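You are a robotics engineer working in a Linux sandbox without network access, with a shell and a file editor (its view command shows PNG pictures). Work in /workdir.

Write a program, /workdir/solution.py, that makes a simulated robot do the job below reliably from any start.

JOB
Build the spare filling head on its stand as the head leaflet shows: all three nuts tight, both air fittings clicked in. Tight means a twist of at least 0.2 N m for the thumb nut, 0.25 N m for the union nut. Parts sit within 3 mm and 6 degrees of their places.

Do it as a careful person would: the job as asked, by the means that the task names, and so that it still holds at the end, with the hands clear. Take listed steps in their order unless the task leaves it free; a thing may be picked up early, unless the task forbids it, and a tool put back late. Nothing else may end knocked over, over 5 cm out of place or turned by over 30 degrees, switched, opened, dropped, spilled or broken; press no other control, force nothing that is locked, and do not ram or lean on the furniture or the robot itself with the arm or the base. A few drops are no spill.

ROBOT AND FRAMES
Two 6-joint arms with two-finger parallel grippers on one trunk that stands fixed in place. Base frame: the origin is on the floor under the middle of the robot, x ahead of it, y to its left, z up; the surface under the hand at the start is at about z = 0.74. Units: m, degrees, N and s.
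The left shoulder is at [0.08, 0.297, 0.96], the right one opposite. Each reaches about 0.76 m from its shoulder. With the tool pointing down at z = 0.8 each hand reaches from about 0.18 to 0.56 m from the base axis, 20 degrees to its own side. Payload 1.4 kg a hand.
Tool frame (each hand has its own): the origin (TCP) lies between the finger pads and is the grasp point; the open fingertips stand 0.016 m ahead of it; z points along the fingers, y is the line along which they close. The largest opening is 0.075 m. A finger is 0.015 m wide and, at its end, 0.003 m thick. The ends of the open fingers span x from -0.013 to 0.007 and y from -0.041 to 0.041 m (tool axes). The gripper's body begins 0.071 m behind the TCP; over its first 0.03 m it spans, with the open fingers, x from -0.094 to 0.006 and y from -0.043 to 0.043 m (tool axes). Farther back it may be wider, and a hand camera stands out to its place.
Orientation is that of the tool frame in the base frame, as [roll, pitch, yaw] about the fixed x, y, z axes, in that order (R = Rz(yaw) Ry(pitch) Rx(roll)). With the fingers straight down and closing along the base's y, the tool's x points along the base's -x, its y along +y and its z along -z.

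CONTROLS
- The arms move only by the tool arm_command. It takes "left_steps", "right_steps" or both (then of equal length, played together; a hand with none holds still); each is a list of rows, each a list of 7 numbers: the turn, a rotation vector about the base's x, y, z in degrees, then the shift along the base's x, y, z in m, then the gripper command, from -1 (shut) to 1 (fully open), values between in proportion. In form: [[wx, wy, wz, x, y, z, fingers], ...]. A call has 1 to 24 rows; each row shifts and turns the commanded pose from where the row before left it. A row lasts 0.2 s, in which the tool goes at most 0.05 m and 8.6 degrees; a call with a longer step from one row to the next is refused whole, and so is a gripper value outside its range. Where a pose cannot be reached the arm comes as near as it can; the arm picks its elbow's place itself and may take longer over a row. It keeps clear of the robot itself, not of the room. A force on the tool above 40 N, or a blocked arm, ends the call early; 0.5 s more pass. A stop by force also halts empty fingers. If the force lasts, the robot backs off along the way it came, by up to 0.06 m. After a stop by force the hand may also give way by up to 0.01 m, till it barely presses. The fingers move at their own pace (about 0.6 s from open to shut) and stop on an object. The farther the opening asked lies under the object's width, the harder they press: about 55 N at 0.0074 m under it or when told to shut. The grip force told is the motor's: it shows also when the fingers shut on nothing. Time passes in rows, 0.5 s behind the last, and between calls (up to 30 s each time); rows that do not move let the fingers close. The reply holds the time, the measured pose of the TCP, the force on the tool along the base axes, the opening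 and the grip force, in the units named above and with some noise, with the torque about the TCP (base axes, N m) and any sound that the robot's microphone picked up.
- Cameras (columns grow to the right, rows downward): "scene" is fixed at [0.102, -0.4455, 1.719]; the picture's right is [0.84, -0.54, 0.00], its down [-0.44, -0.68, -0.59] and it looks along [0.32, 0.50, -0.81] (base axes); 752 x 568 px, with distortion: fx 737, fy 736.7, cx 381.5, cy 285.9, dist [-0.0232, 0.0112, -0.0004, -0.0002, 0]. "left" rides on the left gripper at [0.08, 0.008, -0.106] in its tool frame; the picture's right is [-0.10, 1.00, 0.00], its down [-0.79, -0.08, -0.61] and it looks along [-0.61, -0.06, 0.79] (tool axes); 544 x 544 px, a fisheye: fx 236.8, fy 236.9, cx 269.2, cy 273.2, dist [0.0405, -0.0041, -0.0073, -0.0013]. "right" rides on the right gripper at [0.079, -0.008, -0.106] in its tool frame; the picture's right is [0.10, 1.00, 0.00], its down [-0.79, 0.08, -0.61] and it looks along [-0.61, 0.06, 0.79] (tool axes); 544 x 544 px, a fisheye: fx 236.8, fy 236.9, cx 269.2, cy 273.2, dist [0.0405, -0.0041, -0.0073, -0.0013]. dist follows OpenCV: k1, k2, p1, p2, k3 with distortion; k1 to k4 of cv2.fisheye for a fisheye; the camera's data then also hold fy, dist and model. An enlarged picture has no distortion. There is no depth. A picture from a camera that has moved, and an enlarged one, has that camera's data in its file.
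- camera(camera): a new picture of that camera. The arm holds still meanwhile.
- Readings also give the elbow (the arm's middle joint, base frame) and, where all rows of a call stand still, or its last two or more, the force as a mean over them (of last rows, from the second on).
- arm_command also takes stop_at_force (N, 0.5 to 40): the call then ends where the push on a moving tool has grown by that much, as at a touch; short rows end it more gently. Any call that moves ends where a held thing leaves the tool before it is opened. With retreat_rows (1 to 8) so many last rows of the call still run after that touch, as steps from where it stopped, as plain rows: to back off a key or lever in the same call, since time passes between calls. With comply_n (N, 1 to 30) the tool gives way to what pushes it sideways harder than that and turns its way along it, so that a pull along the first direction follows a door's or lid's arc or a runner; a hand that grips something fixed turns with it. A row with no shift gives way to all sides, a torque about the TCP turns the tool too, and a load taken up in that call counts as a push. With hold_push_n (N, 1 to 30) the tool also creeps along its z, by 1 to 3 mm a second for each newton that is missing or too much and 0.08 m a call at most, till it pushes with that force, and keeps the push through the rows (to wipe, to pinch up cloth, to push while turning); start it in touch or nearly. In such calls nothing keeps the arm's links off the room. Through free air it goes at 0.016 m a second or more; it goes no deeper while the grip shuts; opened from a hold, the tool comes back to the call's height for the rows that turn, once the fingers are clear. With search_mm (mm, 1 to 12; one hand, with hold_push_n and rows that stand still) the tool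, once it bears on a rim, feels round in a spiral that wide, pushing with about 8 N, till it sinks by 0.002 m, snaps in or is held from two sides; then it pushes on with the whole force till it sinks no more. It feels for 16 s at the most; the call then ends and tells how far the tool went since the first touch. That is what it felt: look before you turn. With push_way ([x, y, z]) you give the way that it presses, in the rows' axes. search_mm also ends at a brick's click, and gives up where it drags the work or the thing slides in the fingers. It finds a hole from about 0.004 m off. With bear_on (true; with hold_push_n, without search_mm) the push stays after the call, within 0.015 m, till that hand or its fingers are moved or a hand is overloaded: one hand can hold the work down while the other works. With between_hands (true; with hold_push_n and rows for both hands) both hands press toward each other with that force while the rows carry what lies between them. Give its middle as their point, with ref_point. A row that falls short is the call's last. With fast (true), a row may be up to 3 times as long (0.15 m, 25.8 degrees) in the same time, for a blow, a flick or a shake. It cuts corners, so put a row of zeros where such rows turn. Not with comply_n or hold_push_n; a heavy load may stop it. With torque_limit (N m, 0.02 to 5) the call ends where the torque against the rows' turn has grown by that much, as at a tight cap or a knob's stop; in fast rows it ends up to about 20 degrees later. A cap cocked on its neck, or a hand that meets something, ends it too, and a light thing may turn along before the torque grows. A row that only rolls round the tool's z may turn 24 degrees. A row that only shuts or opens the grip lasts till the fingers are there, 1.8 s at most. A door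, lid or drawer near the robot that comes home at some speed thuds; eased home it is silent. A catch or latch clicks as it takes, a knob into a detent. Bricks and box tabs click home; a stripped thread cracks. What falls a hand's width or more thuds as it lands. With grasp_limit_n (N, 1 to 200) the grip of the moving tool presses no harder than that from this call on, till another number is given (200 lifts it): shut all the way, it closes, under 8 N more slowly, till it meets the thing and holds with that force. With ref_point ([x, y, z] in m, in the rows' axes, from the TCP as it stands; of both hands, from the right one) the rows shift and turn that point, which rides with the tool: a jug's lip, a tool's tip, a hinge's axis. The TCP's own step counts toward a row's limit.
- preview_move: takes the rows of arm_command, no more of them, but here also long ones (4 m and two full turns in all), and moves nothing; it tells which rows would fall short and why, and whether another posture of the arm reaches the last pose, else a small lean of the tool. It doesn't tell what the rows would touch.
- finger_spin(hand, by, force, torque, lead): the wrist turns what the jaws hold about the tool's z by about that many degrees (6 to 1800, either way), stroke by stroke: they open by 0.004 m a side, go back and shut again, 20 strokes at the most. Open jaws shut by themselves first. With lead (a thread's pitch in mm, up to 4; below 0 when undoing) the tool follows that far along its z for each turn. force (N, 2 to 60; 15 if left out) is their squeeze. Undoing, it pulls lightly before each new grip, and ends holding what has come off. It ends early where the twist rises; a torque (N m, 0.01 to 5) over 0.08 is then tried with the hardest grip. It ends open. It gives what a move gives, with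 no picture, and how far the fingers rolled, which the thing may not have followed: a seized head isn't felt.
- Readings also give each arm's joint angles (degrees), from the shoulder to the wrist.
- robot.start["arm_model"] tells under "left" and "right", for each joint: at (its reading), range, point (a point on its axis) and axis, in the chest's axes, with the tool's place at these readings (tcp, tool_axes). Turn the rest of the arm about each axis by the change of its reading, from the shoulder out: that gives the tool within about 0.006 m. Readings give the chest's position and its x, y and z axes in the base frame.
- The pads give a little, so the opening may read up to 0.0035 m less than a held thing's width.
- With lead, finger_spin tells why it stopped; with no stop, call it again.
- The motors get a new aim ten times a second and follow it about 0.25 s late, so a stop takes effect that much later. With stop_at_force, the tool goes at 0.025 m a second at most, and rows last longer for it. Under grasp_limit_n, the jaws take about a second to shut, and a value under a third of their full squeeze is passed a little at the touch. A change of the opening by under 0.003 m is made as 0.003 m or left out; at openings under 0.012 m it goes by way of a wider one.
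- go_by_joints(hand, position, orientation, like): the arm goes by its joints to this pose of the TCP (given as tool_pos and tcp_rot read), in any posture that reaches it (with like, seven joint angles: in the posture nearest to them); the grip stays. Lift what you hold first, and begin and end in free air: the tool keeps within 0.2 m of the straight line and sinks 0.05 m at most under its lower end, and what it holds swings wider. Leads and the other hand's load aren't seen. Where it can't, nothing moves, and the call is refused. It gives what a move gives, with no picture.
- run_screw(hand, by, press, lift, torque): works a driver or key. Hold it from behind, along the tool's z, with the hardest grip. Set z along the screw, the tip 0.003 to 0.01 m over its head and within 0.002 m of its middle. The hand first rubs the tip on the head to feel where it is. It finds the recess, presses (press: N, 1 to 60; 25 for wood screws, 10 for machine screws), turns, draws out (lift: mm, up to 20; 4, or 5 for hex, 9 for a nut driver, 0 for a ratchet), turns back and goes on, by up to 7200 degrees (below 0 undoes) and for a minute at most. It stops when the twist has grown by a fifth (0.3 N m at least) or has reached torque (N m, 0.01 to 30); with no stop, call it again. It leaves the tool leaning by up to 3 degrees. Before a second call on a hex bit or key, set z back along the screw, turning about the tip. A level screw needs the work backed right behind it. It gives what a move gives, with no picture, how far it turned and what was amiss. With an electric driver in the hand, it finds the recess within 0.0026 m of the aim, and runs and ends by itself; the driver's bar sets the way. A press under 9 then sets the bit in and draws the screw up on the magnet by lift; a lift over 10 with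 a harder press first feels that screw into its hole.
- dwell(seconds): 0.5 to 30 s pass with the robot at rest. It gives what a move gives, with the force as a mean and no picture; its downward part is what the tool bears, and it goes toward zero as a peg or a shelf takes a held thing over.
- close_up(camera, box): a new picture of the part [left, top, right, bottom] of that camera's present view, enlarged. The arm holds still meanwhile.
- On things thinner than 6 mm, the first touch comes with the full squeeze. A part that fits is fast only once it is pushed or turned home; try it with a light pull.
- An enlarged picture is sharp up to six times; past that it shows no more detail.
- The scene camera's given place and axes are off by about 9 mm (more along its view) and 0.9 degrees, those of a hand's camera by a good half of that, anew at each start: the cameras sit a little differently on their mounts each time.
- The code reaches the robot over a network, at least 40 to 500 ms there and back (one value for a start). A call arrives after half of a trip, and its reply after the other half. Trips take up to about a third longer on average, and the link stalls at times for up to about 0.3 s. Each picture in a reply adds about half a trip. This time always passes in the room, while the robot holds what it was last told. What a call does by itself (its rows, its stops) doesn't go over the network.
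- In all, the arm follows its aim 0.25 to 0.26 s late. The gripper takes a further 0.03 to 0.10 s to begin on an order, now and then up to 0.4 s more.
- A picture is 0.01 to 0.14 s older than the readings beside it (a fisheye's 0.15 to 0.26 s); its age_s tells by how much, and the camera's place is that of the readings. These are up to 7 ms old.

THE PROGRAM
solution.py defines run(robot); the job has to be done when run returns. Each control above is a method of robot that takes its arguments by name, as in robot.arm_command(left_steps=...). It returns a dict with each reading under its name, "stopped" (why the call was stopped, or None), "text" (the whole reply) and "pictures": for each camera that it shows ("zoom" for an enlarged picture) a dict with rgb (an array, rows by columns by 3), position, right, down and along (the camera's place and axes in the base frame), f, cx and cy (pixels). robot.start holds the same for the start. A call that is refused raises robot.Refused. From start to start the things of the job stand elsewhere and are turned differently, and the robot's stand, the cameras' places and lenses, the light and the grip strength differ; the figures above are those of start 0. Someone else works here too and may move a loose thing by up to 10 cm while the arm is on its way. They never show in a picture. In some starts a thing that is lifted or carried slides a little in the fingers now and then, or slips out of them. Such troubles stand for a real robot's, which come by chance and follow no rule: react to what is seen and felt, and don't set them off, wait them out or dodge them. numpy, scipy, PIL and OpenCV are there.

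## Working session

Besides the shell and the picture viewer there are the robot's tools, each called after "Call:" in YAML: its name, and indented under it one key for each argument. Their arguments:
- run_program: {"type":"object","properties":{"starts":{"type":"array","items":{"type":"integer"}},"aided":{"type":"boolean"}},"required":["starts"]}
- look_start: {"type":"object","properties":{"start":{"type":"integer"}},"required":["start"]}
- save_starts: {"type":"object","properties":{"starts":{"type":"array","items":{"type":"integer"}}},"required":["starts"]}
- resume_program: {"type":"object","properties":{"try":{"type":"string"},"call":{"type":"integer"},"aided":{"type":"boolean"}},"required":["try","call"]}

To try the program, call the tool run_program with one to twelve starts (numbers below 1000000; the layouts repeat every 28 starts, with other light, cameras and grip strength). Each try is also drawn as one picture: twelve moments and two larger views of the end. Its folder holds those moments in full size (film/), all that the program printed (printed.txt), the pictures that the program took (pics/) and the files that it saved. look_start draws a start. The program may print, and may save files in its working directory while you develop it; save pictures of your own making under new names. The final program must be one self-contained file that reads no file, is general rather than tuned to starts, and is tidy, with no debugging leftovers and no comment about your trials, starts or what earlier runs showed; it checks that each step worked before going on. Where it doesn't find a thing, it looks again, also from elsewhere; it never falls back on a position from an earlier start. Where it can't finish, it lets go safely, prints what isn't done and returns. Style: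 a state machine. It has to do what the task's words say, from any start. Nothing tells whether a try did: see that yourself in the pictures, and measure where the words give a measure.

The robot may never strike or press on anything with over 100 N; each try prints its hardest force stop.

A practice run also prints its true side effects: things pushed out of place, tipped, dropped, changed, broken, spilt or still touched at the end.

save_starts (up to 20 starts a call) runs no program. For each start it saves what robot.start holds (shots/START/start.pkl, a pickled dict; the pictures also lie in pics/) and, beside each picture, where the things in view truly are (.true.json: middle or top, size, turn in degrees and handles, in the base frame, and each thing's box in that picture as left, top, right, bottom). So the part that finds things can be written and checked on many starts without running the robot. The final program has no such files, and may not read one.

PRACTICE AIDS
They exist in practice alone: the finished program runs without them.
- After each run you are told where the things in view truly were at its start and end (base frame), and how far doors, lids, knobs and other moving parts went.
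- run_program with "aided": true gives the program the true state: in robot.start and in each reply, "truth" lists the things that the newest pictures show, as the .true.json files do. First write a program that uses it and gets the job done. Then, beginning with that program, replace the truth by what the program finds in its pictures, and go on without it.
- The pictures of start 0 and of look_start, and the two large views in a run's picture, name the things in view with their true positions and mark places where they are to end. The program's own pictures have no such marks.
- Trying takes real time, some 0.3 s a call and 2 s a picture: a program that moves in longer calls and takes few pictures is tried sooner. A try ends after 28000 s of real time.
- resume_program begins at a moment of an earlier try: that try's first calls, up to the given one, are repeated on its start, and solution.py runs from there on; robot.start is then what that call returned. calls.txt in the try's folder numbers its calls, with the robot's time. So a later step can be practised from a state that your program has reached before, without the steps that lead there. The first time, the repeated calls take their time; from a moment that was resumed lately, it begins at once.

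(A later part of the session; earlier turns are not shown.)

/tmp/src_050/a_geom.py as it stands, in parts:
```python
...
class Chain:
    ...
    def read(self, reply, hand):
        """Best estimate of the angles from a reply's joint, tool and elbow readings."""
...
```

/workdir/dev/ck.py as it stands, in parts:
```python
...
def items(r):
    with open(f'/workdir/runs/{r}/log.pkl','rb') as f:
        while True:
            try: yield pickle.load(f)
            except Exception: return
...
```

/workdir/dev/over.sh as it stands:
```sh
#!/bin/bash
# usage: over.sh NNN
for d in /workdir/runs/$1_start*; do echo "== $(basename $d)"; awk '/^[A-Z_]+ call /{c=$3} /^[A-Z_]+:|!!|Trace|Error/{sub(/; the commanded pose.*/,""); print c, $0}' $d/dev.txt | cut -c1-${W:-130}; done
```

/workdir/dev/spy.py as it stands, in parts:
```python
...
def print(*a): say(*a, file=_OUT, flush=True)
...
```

Call:
run_program:
  starts: [91,93,94,95,96,97,113,115]

```text
start 91: the program ran to its end; ended at 2330 s after 1377 calls; force stops 1, the hardest at 40 N; side effects: none; picture: runs/050_start91/film.png
truly, at the start (base frame, m): drip dish middle [0.476, -0.222, 0.749], turned 39.0 degrees; buffer middle [0.345, 0.453, 0.746], turned 12.0 degrees; buffer middle [0.368, 0.134, 0.746], turned 177.0 degrees; carrier plate middle [0.267, 0.088, 0.748], turned -97.0 degrees; valve body middle [0.594, -0.263, 0.779], turned -75.0 degrees; nozzle liner middle [0.456, 0.426, 0.791], turned 126.0 degrees; valve stem middle [0.29, 0.426, 0.789], turned -73.0 degrees; valve spring middle [0.395, 0.002, 0.753], turned -57.0 degrees; valve gasket middle [0.305, -0.22, 0.75], turned -90.0 degrees; air cylinder middle [0.514, -0.397, 0.764], turned -88.0 degrees; cap gripper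 middle [0.56, 0.209, 0.78], turned 18.0 degrees; photo eye middle [0.403, 0.179, 0.763], turned 158.0 degrees; thumb nut middle [0.402, 0.08, 0.75], turned -105.0 degrees; thumb nut middle [0.549, 0.004, 0.75], turned -163.0 degrees; union nut middle [0.287, -0.13, 0.757], turned -142.0 degrees; blue air fitting middle [0.421, 0.305, 0.755], turned -56.0 degrees
truly, at the end (base frame, m): drip dish middle [0.464, 0.034, 0.757], turned 90.0 degrees; buffer middle [0.465, -0.045, 0.824], turned -62.0 degrees; buffer middle [0.466, 0.185, 0.824], turned -173.0 degrees; carrier plate middle [0.465, 0.07, 0.838], turned -90.0 degrees; valve body middle [0.465, 0.035, 0.824], turned -91.0 degrees; nozzle liner middle [0.465, 0.035, 0.824], turned 71.0 degrees; air cylinder middle [0.465, 0.035, 0.893], turned -29.0 degrees; cap gripper middle [0.466, 0.105, 0.822], turned -90.0 degrees; photo eye middle [0.466, 0.149, 0.843], turned 108.0 degrees; thumb nut middle [0.465, 0.185, 0.85], turned -119.0 degrees; thumb nut middle [0.465, -0.045, 0.85], turned -178.0 degrees; union nut middle [0.465, 0.035, 0.871], turned -119.0 degrees; blue air fitting middle [0.465, 0.035, 0.923], turned -113.0 degrees; black air fitting middle [0.466, 0.105, 0.868], turned 179.0 degrees; tap plunger middle [0.325, -0.515, 0.758], turned -90.0 degrees; tap body middle [0.325, -0.587, 0.774], turned 0.0 degrees
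done 17 troubles 1 cpu 233 MB 412

start 93: the program ran to its end; ended at 2574 s after 1497 calls; force stops 0; side effects: none; picture: runs/050_start93/film.png
truly, at the start (base frame, m): drip dish middle [0.453, -0.392, 0.749], turned -146.0 degrees; buffer middle [0.296, 0.407, 0.746], turned -114.0 degrees; carrier plate middle [0.309, 0.013, 0.748], turned -83.0 degrees; valve body middle [0.649, -0.417, 0.779], turned -33.0 degrees; nozzle liner middle [0.521, 0.015, 0.799], turned 143.0 degrees; valve stem middle [0.603, 0.149, 0.789], turned -118.0 degrees; valve spring middle [0.592, -0.167, 0.753], turned -70.0 degrees; valve gasket middle [0.355, -0.27, 0.75], turned -90.0 degrees; air cylinder middle [0.562, -0.325, 0.764], turned -2.0 degrees; cap gripper middle [0.325, 0.286, 0.78], turned -70.0 degrees; photo eye middle [0.456, 0.063, 0.763], turned 158.0 degrees; thumb nut middle [0.412, 0.185, 0.75], turned 156.0 degrees; thumb nut middle [0.526, 0.171, 0.75], turned 9.0 degrees; union nut middle [0.508, -0.234, 0.757], turned -72.0 degrees; blue air fitting middle [0.416, 0.127, 0.748], turned -103.0 degrees; black air fitting middle [0.295, 0.202, 0.747], turned -119.0 degrees
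truly, at the end (base frame, m): drip dish middle [0.515, -0.015, 0.757], turned -91.0 degrees; carrier plate middle [0.515, 0.019, 0.838], turned -90.0 degrees; valve body middle [0.515, -0.016, 0.824], turned 89.0 degrees; air cylinder middle [0.515, -0.016, 0.893], turned 31.0 degrees; cap gripper middle [0.516, 0.055, 0.822], turned -90.0 degrees; photo eye middle [0.516, 0.1, 0.843], turned -169.0 degrees; thumb nut middle [0.515, 0.135, 0.85], turned -154.0 degrees; thumb nut middle [0.515, -0.095, 0.85], turned 44.0 degrees; union nut middle [0.515, -0.016, 0.871], turned -65.0 degrees; blue air fitting middle [0.515, -0.016, 0.923], turned 148.0 degrees; black air fitting middle [0.516, 0.055, 0.868], turned 148.0 degrees; tap plunger middle [0.375, -0.565, 0.758], turned -90.0 degrees; tap body middle [0.375, -0.637, 0.774], turned 0.0 degrees
done 17 troubles 5 cpu 247 MB 383

start 94: the program ran to its end; ended at 2155 s after 1228 calls; force stops 0; side effects: none; picture: runs/050_start94/film.png
truly, at the start (base frame, m): drip dish middle [0.47, -0.422, 0.749], turned -132.0 degrees; buffer middle [0.337, 0.381, 0.746], turned 5.0 degrees; buffer middle [0.442, 0.102, 0.746], turned 91.0 degrees; carrier plate middle [0.326, 0.056, 0.748], turned -96.0 degrees; valve body middle [0.472, -0.201, 0.779], turned 100.0 degrees; nozzle liner middle [0.544, 0.173, 0.791], turned 96.0 degrees; valve stem middle [0.575, 0.026, 0.789], turned 139.0 degrees; valve spring middle [0.408, -0.342, 0.753], turned -68.0 degrees; valve gasket middle [0.355, -0.27, 0.75], turned -90.0 degrees; air cylinder middle [0.56, -0.281, 0.764], turned 89.0 degrees; cap gripper middle [0.737, 0.284, 0.78], turned -100.0 degrees; photo eye middle [0.615, 0.137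, 0.763], turned 57.0 degrees; thumb nut middle [0.571, -0.221, 0.75], turned 110.0 degrees; thumb nut middle [0.289, -0.363, 0.75], turned 56.0 degrees; union nut middle [0.326, -0.161, 0.757], turned 167.0 degrees; black air fitting middle [0.437, 0.053, 0.747], turned -45.0 degrees
truly, at the end (base frame, m): drip dish middle [0.514, -0.015, 0.757], turned -90.0 degrees; carrier plate middle [0.514, 0.02, 0.838], turned -90.0 degrees; valve body middle [0.514, -0.015, 0.824], turned 89.0 degrees; nozzle liner middle [0.514, -0.016, 0.824], turned 52.0 degrees; air cylinder middle [0.514, -0.015, 0.893], turned 111.0 degrees; cap gripper middle [0.514, 0.056, 0.822], turned -90.0 degrees; photo eye middle [0.514, 0.1, 0.843], turned 17.0 degrees; thumb nut middle [0.515, 0.135, 0.85], turned 85.0 degrees; thumb nut middle [0.515, -0.095, 0.85], turned 141.0 degrees; union nut middle [0.514, -0.015, 0.871], turned 132.0 degrees; blue air fitting middle [0.514, -0.015, 0.923], turned 121.0 degrees; black air fitting middle [0.514, 0.056, 0.868], turned -180.0 degrees; tap plunger middle [0.375, -0.565, 0.758], turned -90.0 degrees; tap body middle [0.375, -0.637, 0.774], turned 0.0 degrees
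done 17 troubles 0 cpu 168 MB 396

start 95: the program ran to its end; ended at 2620 s after 1410 calls; force stops 0; side effects: none; picture: runs/050_start95/film.png
truly, at the start (base frame, m): drip dish middle [0.645, -0.246, 0.749], turned 165.0 degrees; buffer middle [0.312, 0.401, 0.746], turned -99.0 degrees; buffer middle [0.407, 0.085, 0.746], turned 167.0 degrees; carrier plate middle [0.326, 0.165, 0.748], turned -85.0 degrees; valve body middle [0.406, -0.279, 0.779], turned -50.0 degrees; nozzle liner middle [0.606, 0.116, 0.76], turned 65.0 degrees; valve stem middle [0.332, 0.335, 0.789], turned 102.0 degrees; valve spring middle [0.463, 0.005, 0.753], turned 161.0 degrees; valve gasket middle [0.355, -0.12, 0.75], turned -90.0 degrees; air cylinder middle [0.593, -0.156, 0.764], turned -132.0 degrees; cap gripper middle [0.415, 0.266, 0.78], turned 165.0 degrees; photo eye middle [0.338, 0.538, 0.763], turned 115.0 degrees; thumb nut middle [0.371, -0.002, 0.75], turned 94.0 degrees; thumb nut middle [0.32, -0.216, 0.75], turned -98.0 degrees; union nut middle [0.499, -0.106, 0.757], turned -121.0 degrees; blue air fitting middle [0.506, 0.233, 0.756], turned -110.0 degrees
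truly, at the end (base frame, m): drip dish middle [0.515, 0.135, 0.757], turned -91.0 degrees; buffer middle [0.515, 0.285, 0.824], turned -132.0 degrees; buffer middle [0.515, 0.055, 0.824], turned 170.0 degrees; carrier plate middle [0.515, 0.17, 0.838], turned -90.0 degrees; valve body middle [0.515, 0.135, 0.824], turned 89.0 degrees; nozzle liner middle [0.515, 0.135, 0.824], turned 166.0 degrees; air cylinder middle [0.515, 0.135, 0.893], turned -103.0 degrees; cap gripper middle [0.515, 0.206, 0.822], turned 90.0 degrees; photo eye middle [0.516, 0.25, 0.843], turned 18.0 degrees; thumb nut middle [0.515, 0.285, 0.85], turned 145.0 degrees; thumb nut middle [0.515, 0.055, 0.85], turned -54.0 degrees; union nut middle [0.515, 0.135, 0.871], turned -126.0 degrees; blue air fitting middle [0.515, 0.135, 0.923], turned 91.0 degrees; black air fitting middle [0.515, 0.206, 0.868], turned 76.0 degrees; tap body middle [0.375, -0.487, 0.774], turned 0.0 degrees; tap plunger middle [0.375, -0.415, 0.758], turned -90.0 degrees
done 17 troubles 1 cpu 215 MB 433

start 96: the program ran to its end; ended at 2329 s after 1390 calls; force stops 0; side effects: none; picture: runs/050_start96/film.png
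truly, at the start (base frame, m): drip dish middle [0.463, -0.23, 0.749], turned -42.0 degrees; buffer middle [0.362, 0.074, 0.746], turned 56.0 degrees; buffer middle [0.251, 0.43, 0.746], turned 84.0 degrees; carrier plate middle [0.248, 0.159, 0.748], turned -92.0 degrees; valve body middle [0.512, -0.067, 0.779], turned 45.0 degrees; nozzle liner middle [0.326, 0.137, 0.764], turned -120.0 degrees; valve stem middle [0.393, 0.255, 0.789], turned 86.0 degrees; valve spring middle [0.605, -0.24, 0.753], turned -129.0 degrees; valve gasket middle [0.302, -0.17, 0.75], turned -97.0 degrees; air cylinder middle [0.552, 0.125, 0.764], turned -95.0 degrees; cap gripper middle [0.651, 0.446, 0.78], turned 59.0 degrees; photo eye middle [0.523, 0.246, 0.763], turned 0.0 degrees; thumb nut middle [0.278, -0.019, 0.75], turned 110.0 degrees; thumb nut middle [0.372, -0.158, 0.75], turned 135.0 degrees; union nut middle [0.4, -0.042, 0.757], turned -98.0 degrees; blue air fitting middle [0.454, 0.093, 0.756], turned 11.0 degrees
truly, at the end (base frame, m): drip dish middle [0.464, 0.086, 0.757], turned -90.0 degrees; buffer middle [0.466, 0.235, 0.824], turned 92.0 degrees; carrier plate middle [0.465, 0.12, 0.838], turned -90.0 degrees; valve body middle [0.465, 0.085, 0.824], turned 89.0 degrees; nozzle liner middle [0.465, 0.085, 0.824], turned -24.0 degrees; air cylinder middle [0.465, 0.085, 0.893], turned -117.0 degrees; cap gripper middle [0.465, 0.156, 0.822], turned 89.0 degrees; photo eye middle [0.465, 0.2, 0.843], turned -65.0 degrees; thumb nut middle [0.465, 0.235, 0.85], turned 169.0 degrees; thumb nut middle [0.465, 0.005, 0.85], turned 143.0 degrees; union nut middle [0.465, 0.085, 0.871], turned -99.0 degrees; blue air fitting middle [0.465, 0.085, 0.923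], turned 135.0 degrees; black air fitting middle [0.465, 0.156, 0.868], turned -180.0 degrees; tap plunger middle [0.325, -0.465, 0.758], turned -90.0 degrees; tap body middle [0.325, -0.537, 0.774], turned 0.0 degrees; tap plunger middle [0.395, -0.465, 0.758], turned -90.0 degrees
done 17 troubles 2 cpu 219 MB 401

start 97: the program ran to its end; ended at 2765 s after 1535 calls; force stops 0; side effects: none; picture: runs/050_start97/film.png
truly, at the start (base frame, m): drip dish middle [0.649, -0.155, 0.749], turned -127.0 degrees; buffer middle [0.305, 0.487, 0.746], turned 79.0 degrees; buffer middle [0.605, 0.225, 0.746], turned -111.0 degrees; carrier plate middle [0.316, 0.245, 0.748], turned -94.0 degrees; valve body middle [0.538, 0.029, 0.779], turned -161.0 degrees; nozzle liner middle [0.661, 0.518, 0.791], turned -88.0 degrees; valve stem middle [0.412, 0.263, 0.789], turned 19.0 degrees; valve spring middle [0.587, 0.172, 0.753], turned -70.0 degrees; valve gasket middle [0.356, -0.066, 0.75], turned -96.0 degrees; air cylinder middle [0.414, 0.13, 0.764], turned -29.0 degrees; cap gripper middle [0.588, 0.38, 0.78], turned -109.0 degrees; photo eye middle [0.393, 0.313, 0.763], turned 158.0 degrees; thumb nut middle [0.538, -0.056, 0.75], turned -121.0 degrees; thumb nut middle [0.421, -0.165, 0.75], turned 150.0 degrees; union nut middle [0.404, 0.036, 0.757], turned 131.0 degrees; blue air fitting middle [0.512, 0.198, 0.756], turned -176.0 degrees
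truly, at the end (base frame, m): drip dish middle [0.514, 0.185, 0.757], turned -90.0 degrees; carrier plate middle [0.515, 0.22, 0.838], turned -90.0 degrees; valve body middle [0.515, 0.185, 0.824], turned -91.0 degrees; air cylinder middle [0.515, 0.185, 0.893], turned -65.0 degrees; cap gripper middle [0.516, 0.255, 0.822], turned -90.0 degrees; photo eye middle [0.516, 0.3, 0.843], turned 92.0 degrees; thumb nut middle [0.515, 0.335, 0.85], turned -64.0 degrees; thumb nut middle [0.515, 0.105, 0.85], turned -135.0 degrees; union nut middle [0.515, 0.185, 0.871], turned 140.0 degrees; blue air fitting middle [0.515, 0.185, 0.923], turned -124.0 degrees; black air fitting middle [0.516, 0.255, 0.868], turned 163.0 degrees; tap body middle [0.375, -0.437, 0.774], turned 0.0 degrees; tap plunger middle [0.375, -0.365, 0.758], turned -90.0 degrees; tap body middle [0.445, -0.437, 0.774], turned 0.0 degrees; tap plunger middle [0.445, -0.365, 0.758], turned -90.0 degrees
done 17 troubles 3 cpu 236 MB 406

start 113: the program ran to its end; ended at 2851 s after 1567 calls; force stops 0; side effects: none; picture: runs/050_start113/film.png
truly, at the start (base frame, m): drip dish middle [0.667, -0.241, 0.749], turned -132.0 degrees; buffer middle [0.386, 0.291, 0.746], turned 138.0 degrees; buffer middle [0.527, 0.132, 0.746], turned 126.0 degrees; carrier plate middle [0.3, 0.138, 0.748], turned -93.0 degrees; valve body middle [0.511, -0.062, 0.779], turned -102.0 degrees; nozzle liner middle [0.258, 0.449, 0.791], turned 55.0 degrees; valve stem middle [0.253, 0.376, 0.789], turned -173.0 degrees; valve spring middle [0.268, -0.035, 0.753], turned 121.0 degrees; valve gasket middle [0.31, -0.167, 0.75], turned -88.0 degrees; air cylinder middle [0.39, 0.113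, 0.764], turned -76.0 degrees; cap gripper middle [0.531, 0.259, 0.78], turned 31.0 degrees; photo eye middle [0.283, 0.33, 0.763], turned -100.0 degrees; thumb nut middle [0.532, 0.05, 0.75], turned -142.0 degrees; thumb nut middle [0.377, -0.138, 0.75], turned 52.0 degrees; union nut middle [0.382, -0.029, 0.757], turned 1.0 degrees; blue air fitting middle [0.459, 0.196, 0.756], turned 5.0 degrees
truly, at the end (base frame, m): drip dish middle [0.464, 0.084, 0.757], turned -90.0 degrees; carrier plate middle [0.465, 0.119, 0.838], turned -90.0 degrees; valve body middle [0.465, 0.084, 0.824], turned -91.0 degrees; air cylinder middle [0.464, 0.084, 0.893], turned -99.0 degrees; cap gripper middle [0.465, 0.156, 0.822], turned -90.0 degrees; photo eye middle [0.465, 0.199, 0.843], turned 140.0 degrees; thumb nut middle [0.465, 0.005, 0.85], turned 160.0 degrees; thumb nut middle [0.465, 0.235, 0.85], turned 112.0 degrees; union nut middle [0.465, 0.084, 0.871], turned -16.0 degrees; blue air fitting middle [0.464, 0.084, 0.923], turned -169.0 degrees; black air fitting middle [0.465, 0.156, 0.868], turned -28.0 degrees; tap plunger middle [0.325, -0.465, 0.758], turned -90.0 degrees; tap body middle [0.325, -0.537, 0.774], turned 0.0 degrees; tap plunger middle [0.395, -0.465, 0.758], turned -90.0 degrees; tap body middle [0.395, -0.537, 0.774], turned 0.0 degrees
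done 17 troubles 2 cpu 177 MB 373

start 115: the program ran to its end; ended at 2442 s after 1409 calls; force stops 0; side effects: none; picture: runs/050_start115/film.png
truly, at the start (base frame, m): drip dish middle [0.406, -0.171, 0.749], turned 103.0 degrees; buffer middle [0.382, 0.274, 0.746], turned 81.0 degrees; buffer middle [0.351, -0.083, 0.746], turned 70.0 degrees; carrier plate middle [0.247, 0.159, 0.748], turned -89.0 degrees; valve body middle [0.541, -0.265, 0.779], turned 11.0 degrees; nozzle liner middle [0.645, 0.402, 0.791], turned -176.0 degrees; valve stem middle [0.567, 0.078, 0.789], turned -77.0 degrees; valve spring middle [0.385, 0.0, 0.753], turned -174.0 degrees; valve gasket middle [0.305, -0.17, 0.75], turned -90.0 degrees; air cylinder middle [0.543, -0.085, 0.764], turned 99.0 degrees; cap gripper middle [0.528, 0.287, 0.78], turned 114.0 degrees; photo eye middle [0.326, 0.266, 0.763], turned -176.0 degrees; thumb nut middle [0.546, 0.168, 0.75], turned -167.0 degrees; thumb nut middle [0.41, -0.282, 0.75], turned -107.0 degrees; union nut middle [0.451, -0.063, 0.757], turned -82.0 degrees; blue air fitting middle [0.369, 0.077, 0.748], turned -21.0 degrees
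truly, at the end (base frame, m): drip dish middle [0.465, 0.084, 0.757], turned 90.0 degrees; buffer middle [0.465, 0.005, 0.824], turned 51.0 degrees; buffer middle [0.465, 0.235, 0.824], turned 113.0 degrees; carrier plate middle [0.465, 0.119, 0.838], turned -90.0 degrees; valve body middle [0.465, 0.084, 0.824], turned 89.0 degrees; air cylinder middle [0.464, 0.084, 0.893], turned 119.0 degrees; cap gripper middle [0.465, 0.156, 0.822], turned 90.0 degrees; photo eye middle [0.465, 0.199, 0.843], turned 136.0 degrees; thumb nut middle [0.465, 0.235, 0.85], turned -171.0 degrees; thumb nut middle [0.465, 0.005, 0.85], turned -73.0 degrees; union nut middle [0.465, 0.084, 0.871], turned -150.0 degrees; blue air fitting middle [0.464, 0.084, 0.923], turned -121.0 degrees; black air fitting middle [0.465, 0.156, 0.868], turned -139.0 degrees; tap plunger middle [0.325, -0.465, 0.758], turned -90.0 degrees; tap body middle [0.325, -0.537, 0.774], turned 0.0 degrees; tap plunger middle [0.395, -0.465, 0.758], turned -90.0 degrees
done 17 troubles 2 cpu 250 MB 352
```

```bash
cd /workdir; W=170 dev/over.sh 050 | grep -v "'heard': 'snap'}" 
```

```text
== 050_start113
1136 SCREW: the union nut does not come tight
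1378    !! 1382 {'stopped': 'stopped in row 16 (left hand): the held thing left the tool
1378 CARRY: the left arm stopped in row 16 (left hand): the held thing left the tool
== 050_start115
271 REACH: the carrier plate has been moved
1034    !! 1042 {'stopped': 'stopped in row 7 (right hand): the held thing left the tool
1034 GRASP: the right arm stopped in row 7 (right hand): the held thing left the tool
== 050_start91
190    !! 191 {'stopped': 'stopped in row 17 (left hand): the force on the tool passed its limit at 40 N (the readings are from after the stop)
190 GRASP: the left arm stopped in row 17 (left hand): the force on the tool passed its limit at 40 N (the readings are from after the stop)
== 050_start93
260 REACH: the carrier plate has been moved
778 CHECK: the nozzle liner is 73.7 mm and 1 degrees off
780 REACH: the nozzle liner is not where it seemed to be
955 CHECK: the valve spring is 2.0 mm and 1 degrees off
1336 INSERT: the black air fitting has missed its seat
== 050_start94
== 050_start95
950 CHECK: the valve spring is 3.3 mm and 1 degrees off
== 050_start96
233 REACH: the drip dish has been moved
926 CHECK: the valve gasket is 4.1 mm and 9 degrees off
== 050_start97
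166 REACH: the valve spring has been moved
397    !! 398 {'stopped': 'stopped in row 8 (left hand): the held thing left the tool
397 CARRY: the left arm stopped in row 8 (left hand): the held thing left the tool
1067 REACH: the air cylinder is not where it seemed to be
```

```bash
cd /workdir; cat dev/f.sh; . dev/f.sh; f 050_start91 170 260 260; echo; f 050_start113 1040 1230 200
```

```text
f () 
{ 
    awk -v a=$2 -v b=$3 '/^[A-Z_]+ call /{c=$3} c>=a && c<=b' runs/$1/dev.txt | grep -v "^ *reg\|^CHOOSE call\|^CHECK call" | sed -E 's/ [lrs][^ ]* 0\.[0-9]+\/[0-9]+ [0-9.]+mm [0-9.]+°(\|[lrs][^ ]* 0\.[0-9]+\/[0-9]+ [0-9.]+mm [0-9.]+°)*//' | cut -c1-${4:-230}
}
RELEASE call 180 t 261.2 cpu 28
   fingers [0.03] 33.1 0.1
  checked #10 buffer sup 0.65 0.99/319 off [-0.25 -0.52 -0.17] [ 0.16  0.27 -0.  ] 
REACH call 186 t 265.7 cpu 30 thumb nut left stage [ 120. -127.    0.] cost 0.2 tilt 30
  eye_on #11 True sup 0.80 1.12/176 [-3.87  2.71 -1.59] [ 0.05  0.24 -0.05] 
GRASP call 190 t 272.1 cpu 31
   !! 191 {'stopped': 'stopped in row 17 (left hand): the force on the tool passed its limit at 40 N (the readings are from after the stop); the commanded pose is now the measured one'}
GRASP: the left arm stopped in row 17 (left hand): the force on the tool passed its limit at 40 N (the readings are from after the stop); the commanded pose is now the measured one
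RECOVER call 193 t 279.2 cpu 31
SURVEY call 196 t 294.6 cpu 31
  found 9 plate 91 [-18, -198, 8] | liner 89 [-356, -10, 51] | dish 99 [293, 11, 9] | cylinder 78 [467, 50, 24] | gasket 92 [290, -160, 10] | eye 67 [-109, -62, 23] | nut 93 [-10, -63, 10] | nut 92 [65, 85, 10] | body 59 [333, 129, 39] | stem 47 [-356, -175, 4
REACH call 252 t 346.5 cpu 50 thumb nut right stage [ 120. -127.    0.] cost 0.2 tilt 30
  eye_on #12 True sup 0.88 1.21/272 [ 0.94 -1.88  0.13] [-0.04  0.21  0.39] 
GRASP call 256 t 365.6 cpu 51
   settle right True [ 0.86 -0.06 -2.84] -> [-0.25  0.95 -0.76] [-0.17  0.4   0.08] 2.2s
  eye_on #13 True sup 0.84 1.17/283 [-0.43 -0.77  0.32] [-0.16 -0.73  0.  ] 
   settle right True [-0.76  0.2  -0.45] -> [-0.76  0.2  -0.45] [-0.34 -0.33  0.08] 0.0s
   fingers [  0 200] 24.8 53.8

  checked #92 union nut sup 0.63 0.75/298 off [-0.25  1.13  2.68] [-0.02 -0.63  0.  ] 
SCREW call 1054 t 1911.2 cpu 129
   stroke l 0.03 17/17 M 0.03 
   fingers [ 0.   17.53] 58.7 18.0
   stroke l 0.27 17/17 M 0.27 
   fingers [0.07] 74.7 0.1
   fingers [ 0.   17.53] 58.7 16.5
   stroke l 0.22 17/17 M 0.22 
   fingers [0.07] 74.7 0.1
   fingers [ 0.   17.53] 58.7 17.4
   stroke l 0.24 17/17 M 0.24 
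   fingers [0.07] 74.7 0.1
   fingers [ 0.   17.53] 58.7 17.2
   stroke l 0.24 17/17 M 0.24 
   fingers [0.07] 74.7 0.0
   fingers [ 0.   17.53] 58.7 17.4
   stroke l 0.36 17/17 M 0.36 
   fingers [0.07] 74.7 0.1
   fingers [ 0.   27.79] 58.9 28.2
   stroke l 0.38 5/5 M 0.38 
   fingers [0.07] 74.7 0.0
   fingers [ 0.   27.79] 58.9 28.7
   stroke l 0.40 5/5 M 0.4 
   fingers [0.07] 74.5 0.1
   fingers [ 0.   27.79] 58.9 28.5
   stroke l 0.38 5/5 M 0.38 
   fingers [0.07] 74.5 0.0
   fingers [ 0.   27.79] 58.9 28.3
   stroke l 0.38 5/5 M 0.38 
   fingers [0.07] 74.7 0.0
   fingers [ 0.   27.79] 58.9 28.4
   stroke l 0.36 5/5 M 0.36 
   fingers [0.07] 74.7 0.1
   fingers [ 0.   27.79] 58.9 28.6
   stroke l 0.39 5/5 M 0.39 
   fingers [0.07] 74.7 0.1
   fingers [ 0.   27.79] 58.9 28.1
   stroke l 0.43 5/5 M 0.43 
   fingers [0.07] 74.7 0.1
   fingers [ 0.   27.79] 58.9 27.9
   stroke l 0.44 5/5 M 0.44 
   fingers [0.07] 74.7 0.1
  checked #93 union nut sup 0.60 0.74/305 off [-0.41  1.16  2.75] [ 0.05 -0.49  0.  ] 
SCREW call 1136 t 2103.2 cpu 130
   stroke l 0.06 17/17 M 0.06 
   fingers [ 0.   17.53] 58.7 16.9
   stroke l 0.23 17/17 M 0.23 
   fingers [0.07] 74.7 0.1
   fingers [ 0.   17.53] 58.7 17.7
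   stroke l 0.25 17/17 M 0.25 
   fingers [0.07] 74.7 0.1
   fingers [ 0.   17.53] 58.7 17.1
   stroke l 0.26 17/17 M 0.26 
   fingers [0.07] 74.7 0.1
   fingers [ 0.   17.53] 58.7 15.4
   stroke l 0.27 17/17 M 0.27 
   fingers [0.07] 74.7 0.0
   fingers [ 0.   17.53] 58.7 16.7
   stroke l 0.30 17/17 M 0.3 
   fingers [0.07] 74.7 0.1
   fingers [ 0.   17.53] 58.7 17.3
   stroke l 0.26 17/17 M 0.26 
   fingers [0.07] 75.0 0.0
   fingers [ 0.   17.53] 58.7 16.6
   stroke l 0.32 17/17 M 0.32 
   fingers [0.07] 74.7 0.0
   fingers [ 0.   17.53] 58.7 17.1
   stroke l 0.26 17/17 M 0.26 
   fingers [0.07] 74.7 0.1
   fingers [ 0.   17.53] 58.7 16.8
   stroke l 0.25 17/17 M 0.25 
   fingers [0.07] 74.7 0.1
SCREW: the union nut does not come tight
RECOVER call 1204 t 2288.9 cpu 130
SEEK call 1207 t 2304.5 cpu 130
  checked #94 union nut sup 0.46 0.61/962 off [0.98 0.78 1.09] [ 0.28 -0.39  0.  ] 
SCREW call 1214 t 2319.3 cpu 132
   stroke l 0.07 16/16 M 0.07 
   fingers [ 0.   17.53] 58.7 17.5
   stroke l 0.46 16/16 M 0.46 
   fingers [0.07] 74.5 0.3
   fingers [ 0.   27.79] 58.7 27.8
   stroke l 0.49 5/5 M 0.49 
   fingers [0.07] 74.5 0.1
   fingers [ 0.   27.79] 58.7 27.8
   stroke l 0.49 5/5 M 0.49 
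   fingers [0.07] 74.5 0.1
```

```bash
cd /workdir; . dev/f.sh; f 050_start93 740 860 260; echo; f 050_start93 1310 1450 260
```

```text
GRASP call 742 t 1357.2 cpu 124
   settle right True [-0.7  1.1  0.4] -> [-0.7  1.1  0.4] [ 0.19 -0.05  0.15] 0.0s
  eye_on #56 True sup 0.61 0.84/266 [0.44 0.27 0.28] [-0.02  0.13 -0.  ] 
   settle right True [-0.15  1.38  0.68] -> [-0.2   0.71  0.3 ] [-0.07  0.23 -0.2 ] 1.5s
   fingers [  0 200] 39.9 58.9
CARRY call 748 t 1367.3 cpu 124
INSERT call 749 t 1372.7 cpu 124
  measure #57 sup 0.60 0.80/610 moved [0.93 0.09 0.61] [0.11 0.31 0.66] off [  3.     1.75 111.65] [0.79 0.79 0.  ] 
   settle right True [ 0.57  0.47 -0.38] -> [-0.07 -0.01 -0.36] [ 0.11  0.09 -0.42] 1.1s
  measure #58 sup 0.49 0.70/561 moved [-1.01 -0.51 -0.48] [-0.29  0.08  0.11] off [-1.28 -0.31 79.34] [-0.4 -0.   0. ] 
   settle right True [0.83 0.93 0.08] -> [ 0.24 -0.04 -0.33] [0.27 0.03 0.13] 3.9s
  measure #59 sup 0.52 0.74/561 moved [-0.66  0.03 -0.06] [0.04 0.15 0.09] off [-1.49  0.76 79.7 ] [-0.23  0.12  0.  ] 
   settle right True [ 1.   -0.09 -0.27] -> [ 0.08 -0.21 -0.21] [-0.04  0.39  0.14] 4.9s
  measure #60 sup 0.53 0.75/560 moved [1.61 0.76 0.36] [ 0.03 -0.15 -1.28] off [ 1.32  1.74 80.  ] [ 0.06 -0.55 -0.  ] 
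   settle right True [-1.63 -0.99 -0.57] -> [-0.18 -0.1  -0.73] [0.17 0.15 0.02] 2.7s
  measure #61 sup 0.54 0.77/569 moved [-0.03  0.01 -0.25] [-0.05 -0.07 -1.38] off [-0.21  0.75 79.91] [-0.22 -0.22  0.  ] 
   press [1] [0.] F [-3.1, -1.3, -1.5] off [ 1.02 -1.38 64.23] [-1.53 -1.14 -0.  ] 
   press [2] [0.] F [1.3, -0.5, 7.6] off [ 0.3  -0.32 -1.12] [-0.24 -0.2   0.  ] 
RELEASE call 775 t 1397.9 cpu 128
   fingers [0.05] 51.9 0.1
CHECK: the nozzle liner is 73.7 mm and 1 degrees off
  checked #62 nozzle liner sup 0.57 0.67/129 off [-0.13  0.39 73.72] [0.49 0.34 0.  ] 
REACH call 780 t 1402.2 cpu 132 nozzle liner right final cost 0.5 tilt 35
  eye_on #63 False sup 0.31 0.24/233 [-0.72  0.48 -2.16] [ 0.65 -0.34 -0.1 ] 
REACH: the nozzle liner is not where it seemed to be
RECOVER call 786 t 1419.9 cpu 133
SEEK call 789 t 1434.4 cpu 133
  checked #64 nozzle liner sup 0.50 0.73/477 off [ 0.01  1.   -0.11] [ 0.19 -0.25 -0.  ] 
REACH call 795 t 1444.7 cpu 137 valve stem left final cost 0.4 tilt 40
  eye_on #65 True sup 0.55 0.71/210 [-2.04 -0.88 -1.41] [-0.45  0.19  0.02] 
GRASP call 799 t 1453.9 cpu 138
   settle left True [-1.01 -1.42 -2.4 ] -> [-0.16  0.6  -0.69] [ 0.02 -0.31 -0.08] 2.2s
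  eye_on #66 True sup 0.56 0.67/298 [ 1.18  2.12 -1.48] [ 0.92 -0.09 -0.  ] 
   settle left True [ 0.95  2.   -2.17] -> [-0.36  0.16 -1.26] [ 0.17 -0.07  0.03] 3.4s
   fingers [  0 200] 8.8 58.9
CARRY call 808 t 1468.2 cpu 138
INSERT call 809 t 1472.1 cpu 138
  measure #67 sup 0.56 0.72/550 moved [-0.96 -2.4   1.07] [ 0.34 -0.9  -0.12] off [-1.5  -2.1  87.73] [-0.06 -0.44  0.  ] 
   settle left True [-0.11 -0.28 -0.05] -> [-0.11 -0.28 -0.05] [ 0.05  0.19 -0.06] 0.0s
  measure #68 sup 0.68 0.81/375 moved [-0.52  0.22 -0.27] [-0.94  0.96 -0.  ] off [-0.89  0.03 29.78] [-0.98  0.77 -0.  ] 
   settle left False [1.04 0.24 0.14] -> [0.76 0.75 4.77] [ 0.62 -0.14 -0.27] 3.9s
  measure #69 sup 0.62 0.72/347 moved [-0.14 -0.34 -0.01] [-0.04  0.18 -0.  ] off [-0.57 -0.66 25.13] [-0.66  0.32 -0.  ] 
   settle left True [-0.93 -1.05  0.82] -> [ 0.19 -0.1   0.06] [ 0.22 -0.29 -0.08] 4.5s
  measure #70 sup 0.71 0.85/380 moved [-0.31  0.59 -0.04] [ 0.04 -0.13 -0.  ] off [ 0.04  1.43 29.79] [-0.18  0.15 -0.  ] 
   settle left True [ 0.43 -0.75  0.12] -> [ 0.24 -0.12  0.48] [0.47 0.06 0.13] 10.4s
  measure #71 sup 0.69 0.81/378 moved [ 1.   -0.62  0.4 ] [ 0.11 -0.    0.  ] off [ 1.35  0.13 29.82] [-0.36 -0.06  0.  ] 
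   press [1] [0.] F [-1.3, 1.2, 0.4] off [-1.13 -3.4  14.99] [-1.67  0.89 -0.  ] 
   press [2] [0.] F [4.4, -2.8, 1.2] off [-0.29  0.54  0.09] [ 0.14  0.22 -0.  ] 
RELEASE call 843 t 1509.9 cpu 143
   fingers [0.02] 20.8 0.0
  checked #72 valve stem sup 0.63 0.78/177 off [-1.15 -0.71  0.48] [-1.02  0.68 -0.  ] 
REACH call 849 t 1514.2 cpu 147 valve gasket right final cost 1.5 tilt 30
  eye_on #73 True sup 0.57 0.85/438 [ 0.84 -1.15  1.43] [ 0.32 -0.22 -0.06] 
GRASP call 853 t 1521.9 cpu 148
   settle right True [-0.59  1.12 -0.23] -> [-0.59  1.12 -0.23] [-0.07  0.04  0.25] 0.0s
  eye_on #74 True sup 0.56 0.77/396 [-0.26  0.27 -0.19] [-0.07  0.23  0.  ] 
   settle right True [-0.83  1.39 -0.33] -> [ 0.26 -0.68  0.05] [-0.56  0.02 -0.06] 2.8s
   fingers [  0 200] 2.7 59.0
CARRY call 860 t 1534.0 cpu 148

GRASP call 1313 t 2299.7 cpu 234
   settle left False [-1.26 -2.54 -6.1 ] -> [-1.45 -1.45 -5.89] [-0.38 -0.7   0.12] 11.3s
  eye_on #123 True sup 0.62 0.86/376 [0.27 0.52 4.26] [0.16 0.26 0.56] 
   settle left False [-1.14 -0.86 -1.6 ] -> [-0.24 -0.81 -1.82] [-0.03 -0.12 -0.09] 9.4s
   fingers [  0 200] 12.2 59.1
CARRY call 1334 t 2329.5 cpu 234
INSERT call 1336 t 2337.4 cpu 234
  measure #124 sup 0.54 0.67/230 moved [ 1.9  -1.64 -0.08] [ 1.99 -2.21  0.02] off [ 2.29 -1.42 16.13] [ 2.42 -1.22  0.  ] 
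   settle left False [-1.87  2.21 -2.21] -> [-0.56 -0.85 -1.08] [-0.21  0.17  0.3 ] 13.4s
  measure #125 sup 0.60 0.71/248 moved [-1.49  3.04 -0.54] [-1.6  -0.32 -0.  ] off [-0.42  4.24 14.46] [-1.39 -0.49 -0.  ] 
   settle left True [ 0.84 -3.44 -0.54] -> [-0.32 -0.18 -0.42] [-0.18 -0.14 -0.2 ] 6.5s
  measure #126 sup 0.56 0.70/229 moved [-0.22 -1.71  0.13] [ 0.11 -0.15 -0.  ] off [ 0.56 -0.7  14.47] [ 0.29 -0.01  0.  ] 
   settle left False [-0.12  1.5  -0.55] -> [ 0.38  0.02 -1.3 ] [0.01 1.06 0.64] 13.3s
  measure #127 sup 0.51 0.64/217 moved [-0.3  -0.56  0.2 ] [ 0.39 -0.75  0.  ] off [-0.04  0.32 15.42] [ 0.37 -1.81  0.  ] 
   settle left True [ 0.46  0.48 -1.5 ] -> [ 0.01 -0.27  0.56] [-0.25  0.15  0.02] 8.7s
  measure #128 sup 0.57 0.71/244 moved [ 0.98  0.17 -0.28] [-1.73  0.2  -0.01] off [ 1.33  0.77 13.09] [-1.48  0.05  0.  ] 
   settle left True [-0.9   0.04  0.82] -> [0.29 0.03 1.54] [ 0.14 -0.2  -0.03] 13.1s
  measure #129 sup 0.54 0.67/243 moved [-1.05  0.18  0.28] [ 2.39 -0.18 -0.02] off [-0.85  1.6  12.66] [ 2.25  0.02 -0.  ] 
   settle left True [ 1.29 -0.79  1.25] -> [-0.19  0.08  1.27] [0.21 0.41 0.27] 6.8s
  measure #130 sup 0.57 0.70/247 moved [ 1.32 -0.16 -0.22] [-2.13 -0.22 -0.  ] off [ 2.01 -0.   12.44] [-2.34 -0.62  0.  ] 
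   press [1] [0.] F [-0.5, 0.5, 4.1] off [ 1.83 -1.08  6.84] [-2.84 -0.32  0.  ] 
   press [2] [0.] F [-1.3, 1.2, 8.3] off [4.02 0.28 7.53] [ 0.65 -0.43 -0.  ] 
   press [5] [0.6] F [-4.8, 0.1, 11.6] off [1.25 0.75 5.17] [ 0.26 -0.8   0.  ] 
   press [8] [1.6] F [-4.4, 2.2, 14.7] off [ 4.51 -1.51  4.43] [0.74 0.26 0.  ] 
INSERT: the black air fitting has missed its seat
RECOVER call 1401 t 2422.3 cpu 240
CARRY call 1401 t 2422.3 cpu 240
INSERT call 1403 t 2426.4 cpu 240
  measure #131 sup 0.55 0.67/228 moved [-1.64  0.17  0.17] [ 0.54  1.1  -0.05] off [ 0.68  1.   18.38] [0.65 1.01 0.  ] 
   settle left True [-0.26 -0.23 -4.45] -> [ 0.18 -0.16  0.89] [0.44 0.03 0.1 ] 10.3s
  measure #132 sup 0.50 0.63/244 moved [-0.19 -0.03  0.04] [ 0.2   0.36 -0.  ] off [-0.05  0.94 13.08] [-0.24  0.33 -0.  ] 
   press [1] [0.] F [-2.8, 0.3, 3.0] off [-0.31  0.32  6.43] [-0.83  0.57  0.  ] 
   press [2] [0.] F [-3.4, 1.4, 9.4] off [0.99 0.59 0.21] [ 0.01 -0.48 -0.  ] 
CLICK call 1418 t 2443.1 cpu 241
   !! 1419 {'heard': 'snap'}
   press [12] [0.5] F [-4.0, 2.2, 17.2] off [-1.09 -2.88 -5.1 ] [-0.66 -0.14 -0.  ] 
RELEASE call 1420 t 2448.3 cpu 241
   fingers [0.02] 23.1 0.0
  checked #133 black air fitting sup 0.50 0.63/244 off [0. 0. 0.] [ 0. -0.  0.] 
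REACH call 1423 t 2452.6 cpu 242 blue air fitting left final cost 1.9 tilt 55
  eye_on #134 True sup 0.64 0.93/299 [ 0.13 -1.51 -2.28] [ 0.01  0.06 -0.24] 
GRASP call 1430 t 2467.2 cpu 243
   settle left False [-1.53 -1.05 -4.22] -> [-1.12 -1.51 -4.25] [ 0.09 -0.03  0.03] 10.4s
  eye_on #135 True sup 0.62 0.87/418 [0.91 0.01 1.59] [-0.15 -0.67  0.25] 
   settle left False [-0.2  -1.47 -2.57] -> [-0.65 -1.05 -2.71] [-0.36 -0.37  0.35] 9.3s
   fingers [  0 200] 14.1 58.9
```

```bash
cd /workdir; cat > /tmp/st2.py <<'E'
import re,glob,collections,numpy as np
rows=collections.defaultdict(list)
for f in sorted(glob.glob('/workdir/runs/04[4-9]_start*/dev.txt')+glob.glob('/workdir/runs/05*_start*/dev.txt')):
    L=open(f).read().split('\n'); st=prev=None; strokes=[]; seq=[]
    for l in L:
        m=re.match(r'([A-Z_]+) call (\d+)',l)
        if m: prev,st=st,m[1]
        m=re.match(r'   stroke (\w) (\S+) (\d+)/(\d+)',l)
        if m: strokes.append('%s%s'%(m[2].replace('0.','.'),'!' if int(m[4])<6 else '')); hand=m[1]+m[4] if len(strokes)==1 else hand
        m=re.match(r'  checked #\d+ (thumb nut|union nut) sup (\S+) (\S+)/\d+ off \[(.*?)\]',l)
        if m:
            z=float(m[4].split()[2]); rows[m[1],prev].append(z)
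            if m[1]=='union nut': seq.append((hand+' '+' '.join(strokes) if strokes else '')+' [%.1f]'%z)
            strokes=[]
    print(f.split('/')[-2],*seq)
for k,v in rows.items(): print(k,len(v),np.sort(v)[[0,1,2,len(v)//4,len(v)//2,-len(v)//4,-3,-2,-1]] if len(v)>3 else v)
E
python /tmp/st2.py
```

```text
044_start20  [4.7] r10 .03 .16 .15 .13 .12 .10 .10 .11 .13 .11 .11 .58 .74! .73! [-0.1]
044_start21  [4.7] r10 .04 .12 .11 .11 .13 .09 .10 .11 .14 .14 .11 .34 .57! .64! [0.9]
044_start22  [4.5] r14 .04 .09 .09 .11 .10 .12 .11 .11 .32 .68! .68! [0.4]
044_start23  [4.3] r11 .10 .14 .13 .11 .12 .11 .10 .13 .09 .11 .46 .69! .42! [-0.1]
044_start24
044_start25  [4.9] l17 .05 .11 .09 .13 .13 .09 .11 .39 .47! .54! [0.1]
044_start26  [4.5] l13 .04 .11 .13 .10 .13 .08 .11 .14 .17 .48 .64! .64! [-0.1]
044_start27  [4.0] l13 .06 .12 .11 .12 .07 .12 .10 .14 .10 .53 .63! .66! [1.4]
045_start50  [4.8] r14 .06 .15 .13 .10 .12 .12 .10 .12 .34 .72! .87! [0.6]
045_start52  [4.7] r9 .07 .15 .12 .10 .12 .10 .10 .11 .12 .09 .12 .15 .11 .42 .60! .64! [0.2]
045_start56  [4.6] l9 .06 .09 .12 .20 .14 .13 .11 .11 .10 .14 .10 .10 .12 .56 .74! .80! [0.1]
045_start57  [4.8] l17 .06 .09 .08 .09 .09 .08 .06 .38 .69! .74! [0.5]
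045_start58  [4.6] r9 .07 .09 .12 .12 .12 .13 .11 .14 .09 .09 .10 .08 .16 .36 .98! .74! [0.1]
045_start59
045_start60  [4.8] l17 .03 .12 .11 .11 .05 .11 .10 .31 .72! .77! [0.3]
045_start73  [4.4] r16 .03 .06 .08 .08 .13 .11 .09 .40 .66! .59! [2.3]
046_start61  [4.8] l13 .04 .08 .05 .10 .16 .09 .08 .12 .10 .40 .47! .56! [0.0]
046_start62  [4.1] r10 .07 .14 .13 .08 .11 .09 .12 .12 .09 .11 .09 .42 .61! .72! [0.0]
046_start63  [4.6] l15 .07 .11 .10 .12 .06 .10 .07 .07 .33 .43! .43! [0.0]
046_start64  [4.0] l12 .07 .14 .12 .13 .11 .12 .14 .12 .10 .14 .29 .66! .70! [-0.4]
046_start65  [5.5] r10 .07 .11 .13 .13 .11 .12 .12 .10 .11 .11 .09 .37 .65! .57! [1.7]
046_start66  [4.8] r8 .07 .09 .09 .07 .13 .11 .12 .12 .10 .13 .10 .09 .12 .12 .31 .85! .82! [0.7]
046_start67  [4.7] l14 .03 .08 .10 .11 .13 .10 .09 .09 .41 .52! .57! [0.0]
046_start87  [4.3] l17 .02 .08 .11 .14 .10 .09 .13 .56 .61! .68! [0.2]
047_start68  [4.9] l17 .03 .09 .09 .09 .08 .10 .04 .27 .35! .38! [0.6]
047_start69  [4.5] l15 .10 .09 .11 .07 .10 .13 .11 .10 .33 .58! .57! [-0.1]
047_start70  [4.5] r11 .09 .09 .11 .11 .09 .10 .09 .07 .09 .12 .26 .57! .64! [-0.0]
047_start71  [4.8] r10 .07 .11 .05 .16 .09 .14 .09 .12 .12 .13 .11 .44 .52! .56! [0.6]
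047_start72  [4.8] l7 .10 .11 .14 .09 .11 .12 .10 .12 .07 .10 .09 .13 .15 .06 .13 .11 .37 .95! .91! [0.7]
047_start74  [4.5] l14 .05 .08 .09 .08 .04 .10 .09 .08 .44 .54! .56! [0.1]
047_start75  [4.5] l8 .07 .10 .10 .11 .09 .09 .09 .12 .13 .16 .08 .11 .11 .07 .33 .62! .53! [-0.1]
047_start92  [4.3] l12 .03 .10 .16 .15 .12 .15 .14 .12 .10 .13 .35 .65! .81! [0.1]
048_start76  [4.2] r10 .09 .12 .10 .13 .10 .15 .11 .07 .11 .10 .11 .43 .71! .74! [0.4]
048_start77  [4.4] r10 .06 .09 .14 .09 .12 .10 .11 .11 .10 .14 .11 .50 .04! [-0.2] l9 .07 .44 .85! .81! [-0.2]
048_start78  [4.8] r14 .08 .10 .10 .12 .13 .12 .13 .09 .31 .60! .59! [0.3]
048_start79  [4.3] r10 .06 .13 .12 .15 .12 .12 .08 .13 .14 .08 .10 .35 .66! .68! [1.1]
048_start80  [4.8] r9 .06 .14 .10 .15 .11 .13 .13 .14 .09 .09 .12 .13 .09 .33 .65! .60! [0.0]
048_start81  [4.6] l17 .04 .10 .09 .10 .06 .12 .10 .36 .82! .81! [2.3]
048_start82  [4.5] l13 .07 .10 .13 .11 .10 .09 .09 .09 .12 .37 .50! .38! [-0.1]
048_start83  [3.1] l12 .03 .09 .11 .11 .11 .12 .07 .10 .14 .18 .54 .88! .78! [-1.0]
049_start104  [4.8] r10 .07 .11 .09 .09 .09 .13 .13 .10 .11 .11 .11 .47 .76! .97! [0.5]
049_start110  [4.7] l13 .04 .11 .06 .09 .06 .10 .12 .15 .12 .41 .52! .51! [0.1]
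049_start84  [4.8] l9 .10 .13 .12 .13 .13 .14 .12 .13 .13 .13 .10 .10 .15 .50 .63! .44! [2.7] l9 .08 .45 .49 .29 .49 .37 .45 .35 .58 .50! .55 .74! .69! .82! .72! [2.8] l9 .08 .35 .42 .42 .56 .72! .70! [2.7] l9 .08 .64 .41 .56 .50 .54 .70! .73! [1.7]
049_start85
049_start86  [4.7] r9 .10 .11 .12 .12 .09 .10 .10 .08 .10 .11 .10 .07 .19 .26 .81! .77! [0.4]
049_start88  [4.8] l17 .02 .13 .11 .09 .12 .09 .08 .49 .69! .65! [0.2]
049_start89  [4.7] l13 .05 .07 .04 .04 .11 .07 .10 .07 .09 .31 .62! .51! [0.1]
049_start90  [4.5] r10 .04 .13 .13 .11 .07 .13 .08 .12 .13 .11 .12 .39 .34! .63! .59! [-0.3]
050_start113  [5.7] l17 .04 .08 .11 .09 .05 .10 .08 .43 .38! .38! [2.7] l17 .03 .27 .22 .24 .24 .36 .38! .40! .38! .38! .36! .39! .43! .44! [2.8] l17 .06 .23 .25 .26 .27 .30 .26 .32 .26 .25 [1.1] l16 .07 .46 .49! .49! [0.7]
050_start115  [4.4] l17 .05 .13 .06 .13 .09 .11 .13 .43 .56! .51! [0.7]
050_start91  [4.7] l15 .05 .12 .11 .07 .08 .08 .09 .06 .44 .74! .88! [2.4]
050_start93  [4.9] r9 .07 .12 .11 .11 .13 .11 .10 .14 .12 .14 .12 .13 .19 .31 .65! .71! [0.4]
050_start94  [4.1] r8 .06 .11 .12 .13 .10 .07 .12 .11 .11 .08 .11 .12 .14 .10 .61 .70! .66! [0.5]
050_start95  [4.5] l14 .07 .11 .15 .09 .08 .09 .14 .10 .32 .70! .44! [-0.1]
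050_start96  [4.5] l17 .04 .08 .10 .09 .07 .10 .10 .28 .82! .69! [0.6]
050_start97  [4.9] l15 .08 .08 .04 .07 .09 .08 .09 .08 .40 .54! .46! [-0.2]
('thumb nut', 'RELEASE') 107 [4.17 6.52 6.6  6.97 7.17 7.32 7.76 7.78 8.03]
('thumb nut', 'SCREW') 107 [-1.54 -1.27 -1.16 -0.5  -0.37 -0.2   0.49  0.77  0.86]
('union nut', 'RELEASE') 52 [3.11 3.95 4.08 4.48 4.65 4.78 4.93 5.47 5.71]
('union nut', 'SCREW') 58 [-1.02 -0.38 -0.33  0.02  0.32  0.71  2.7   2.75  2.77]
('union nut', 'SEEK') 3 [3.98, -0.19, 1.09]
('thumb nut', 'SEEK') 1 [-0.36]
```

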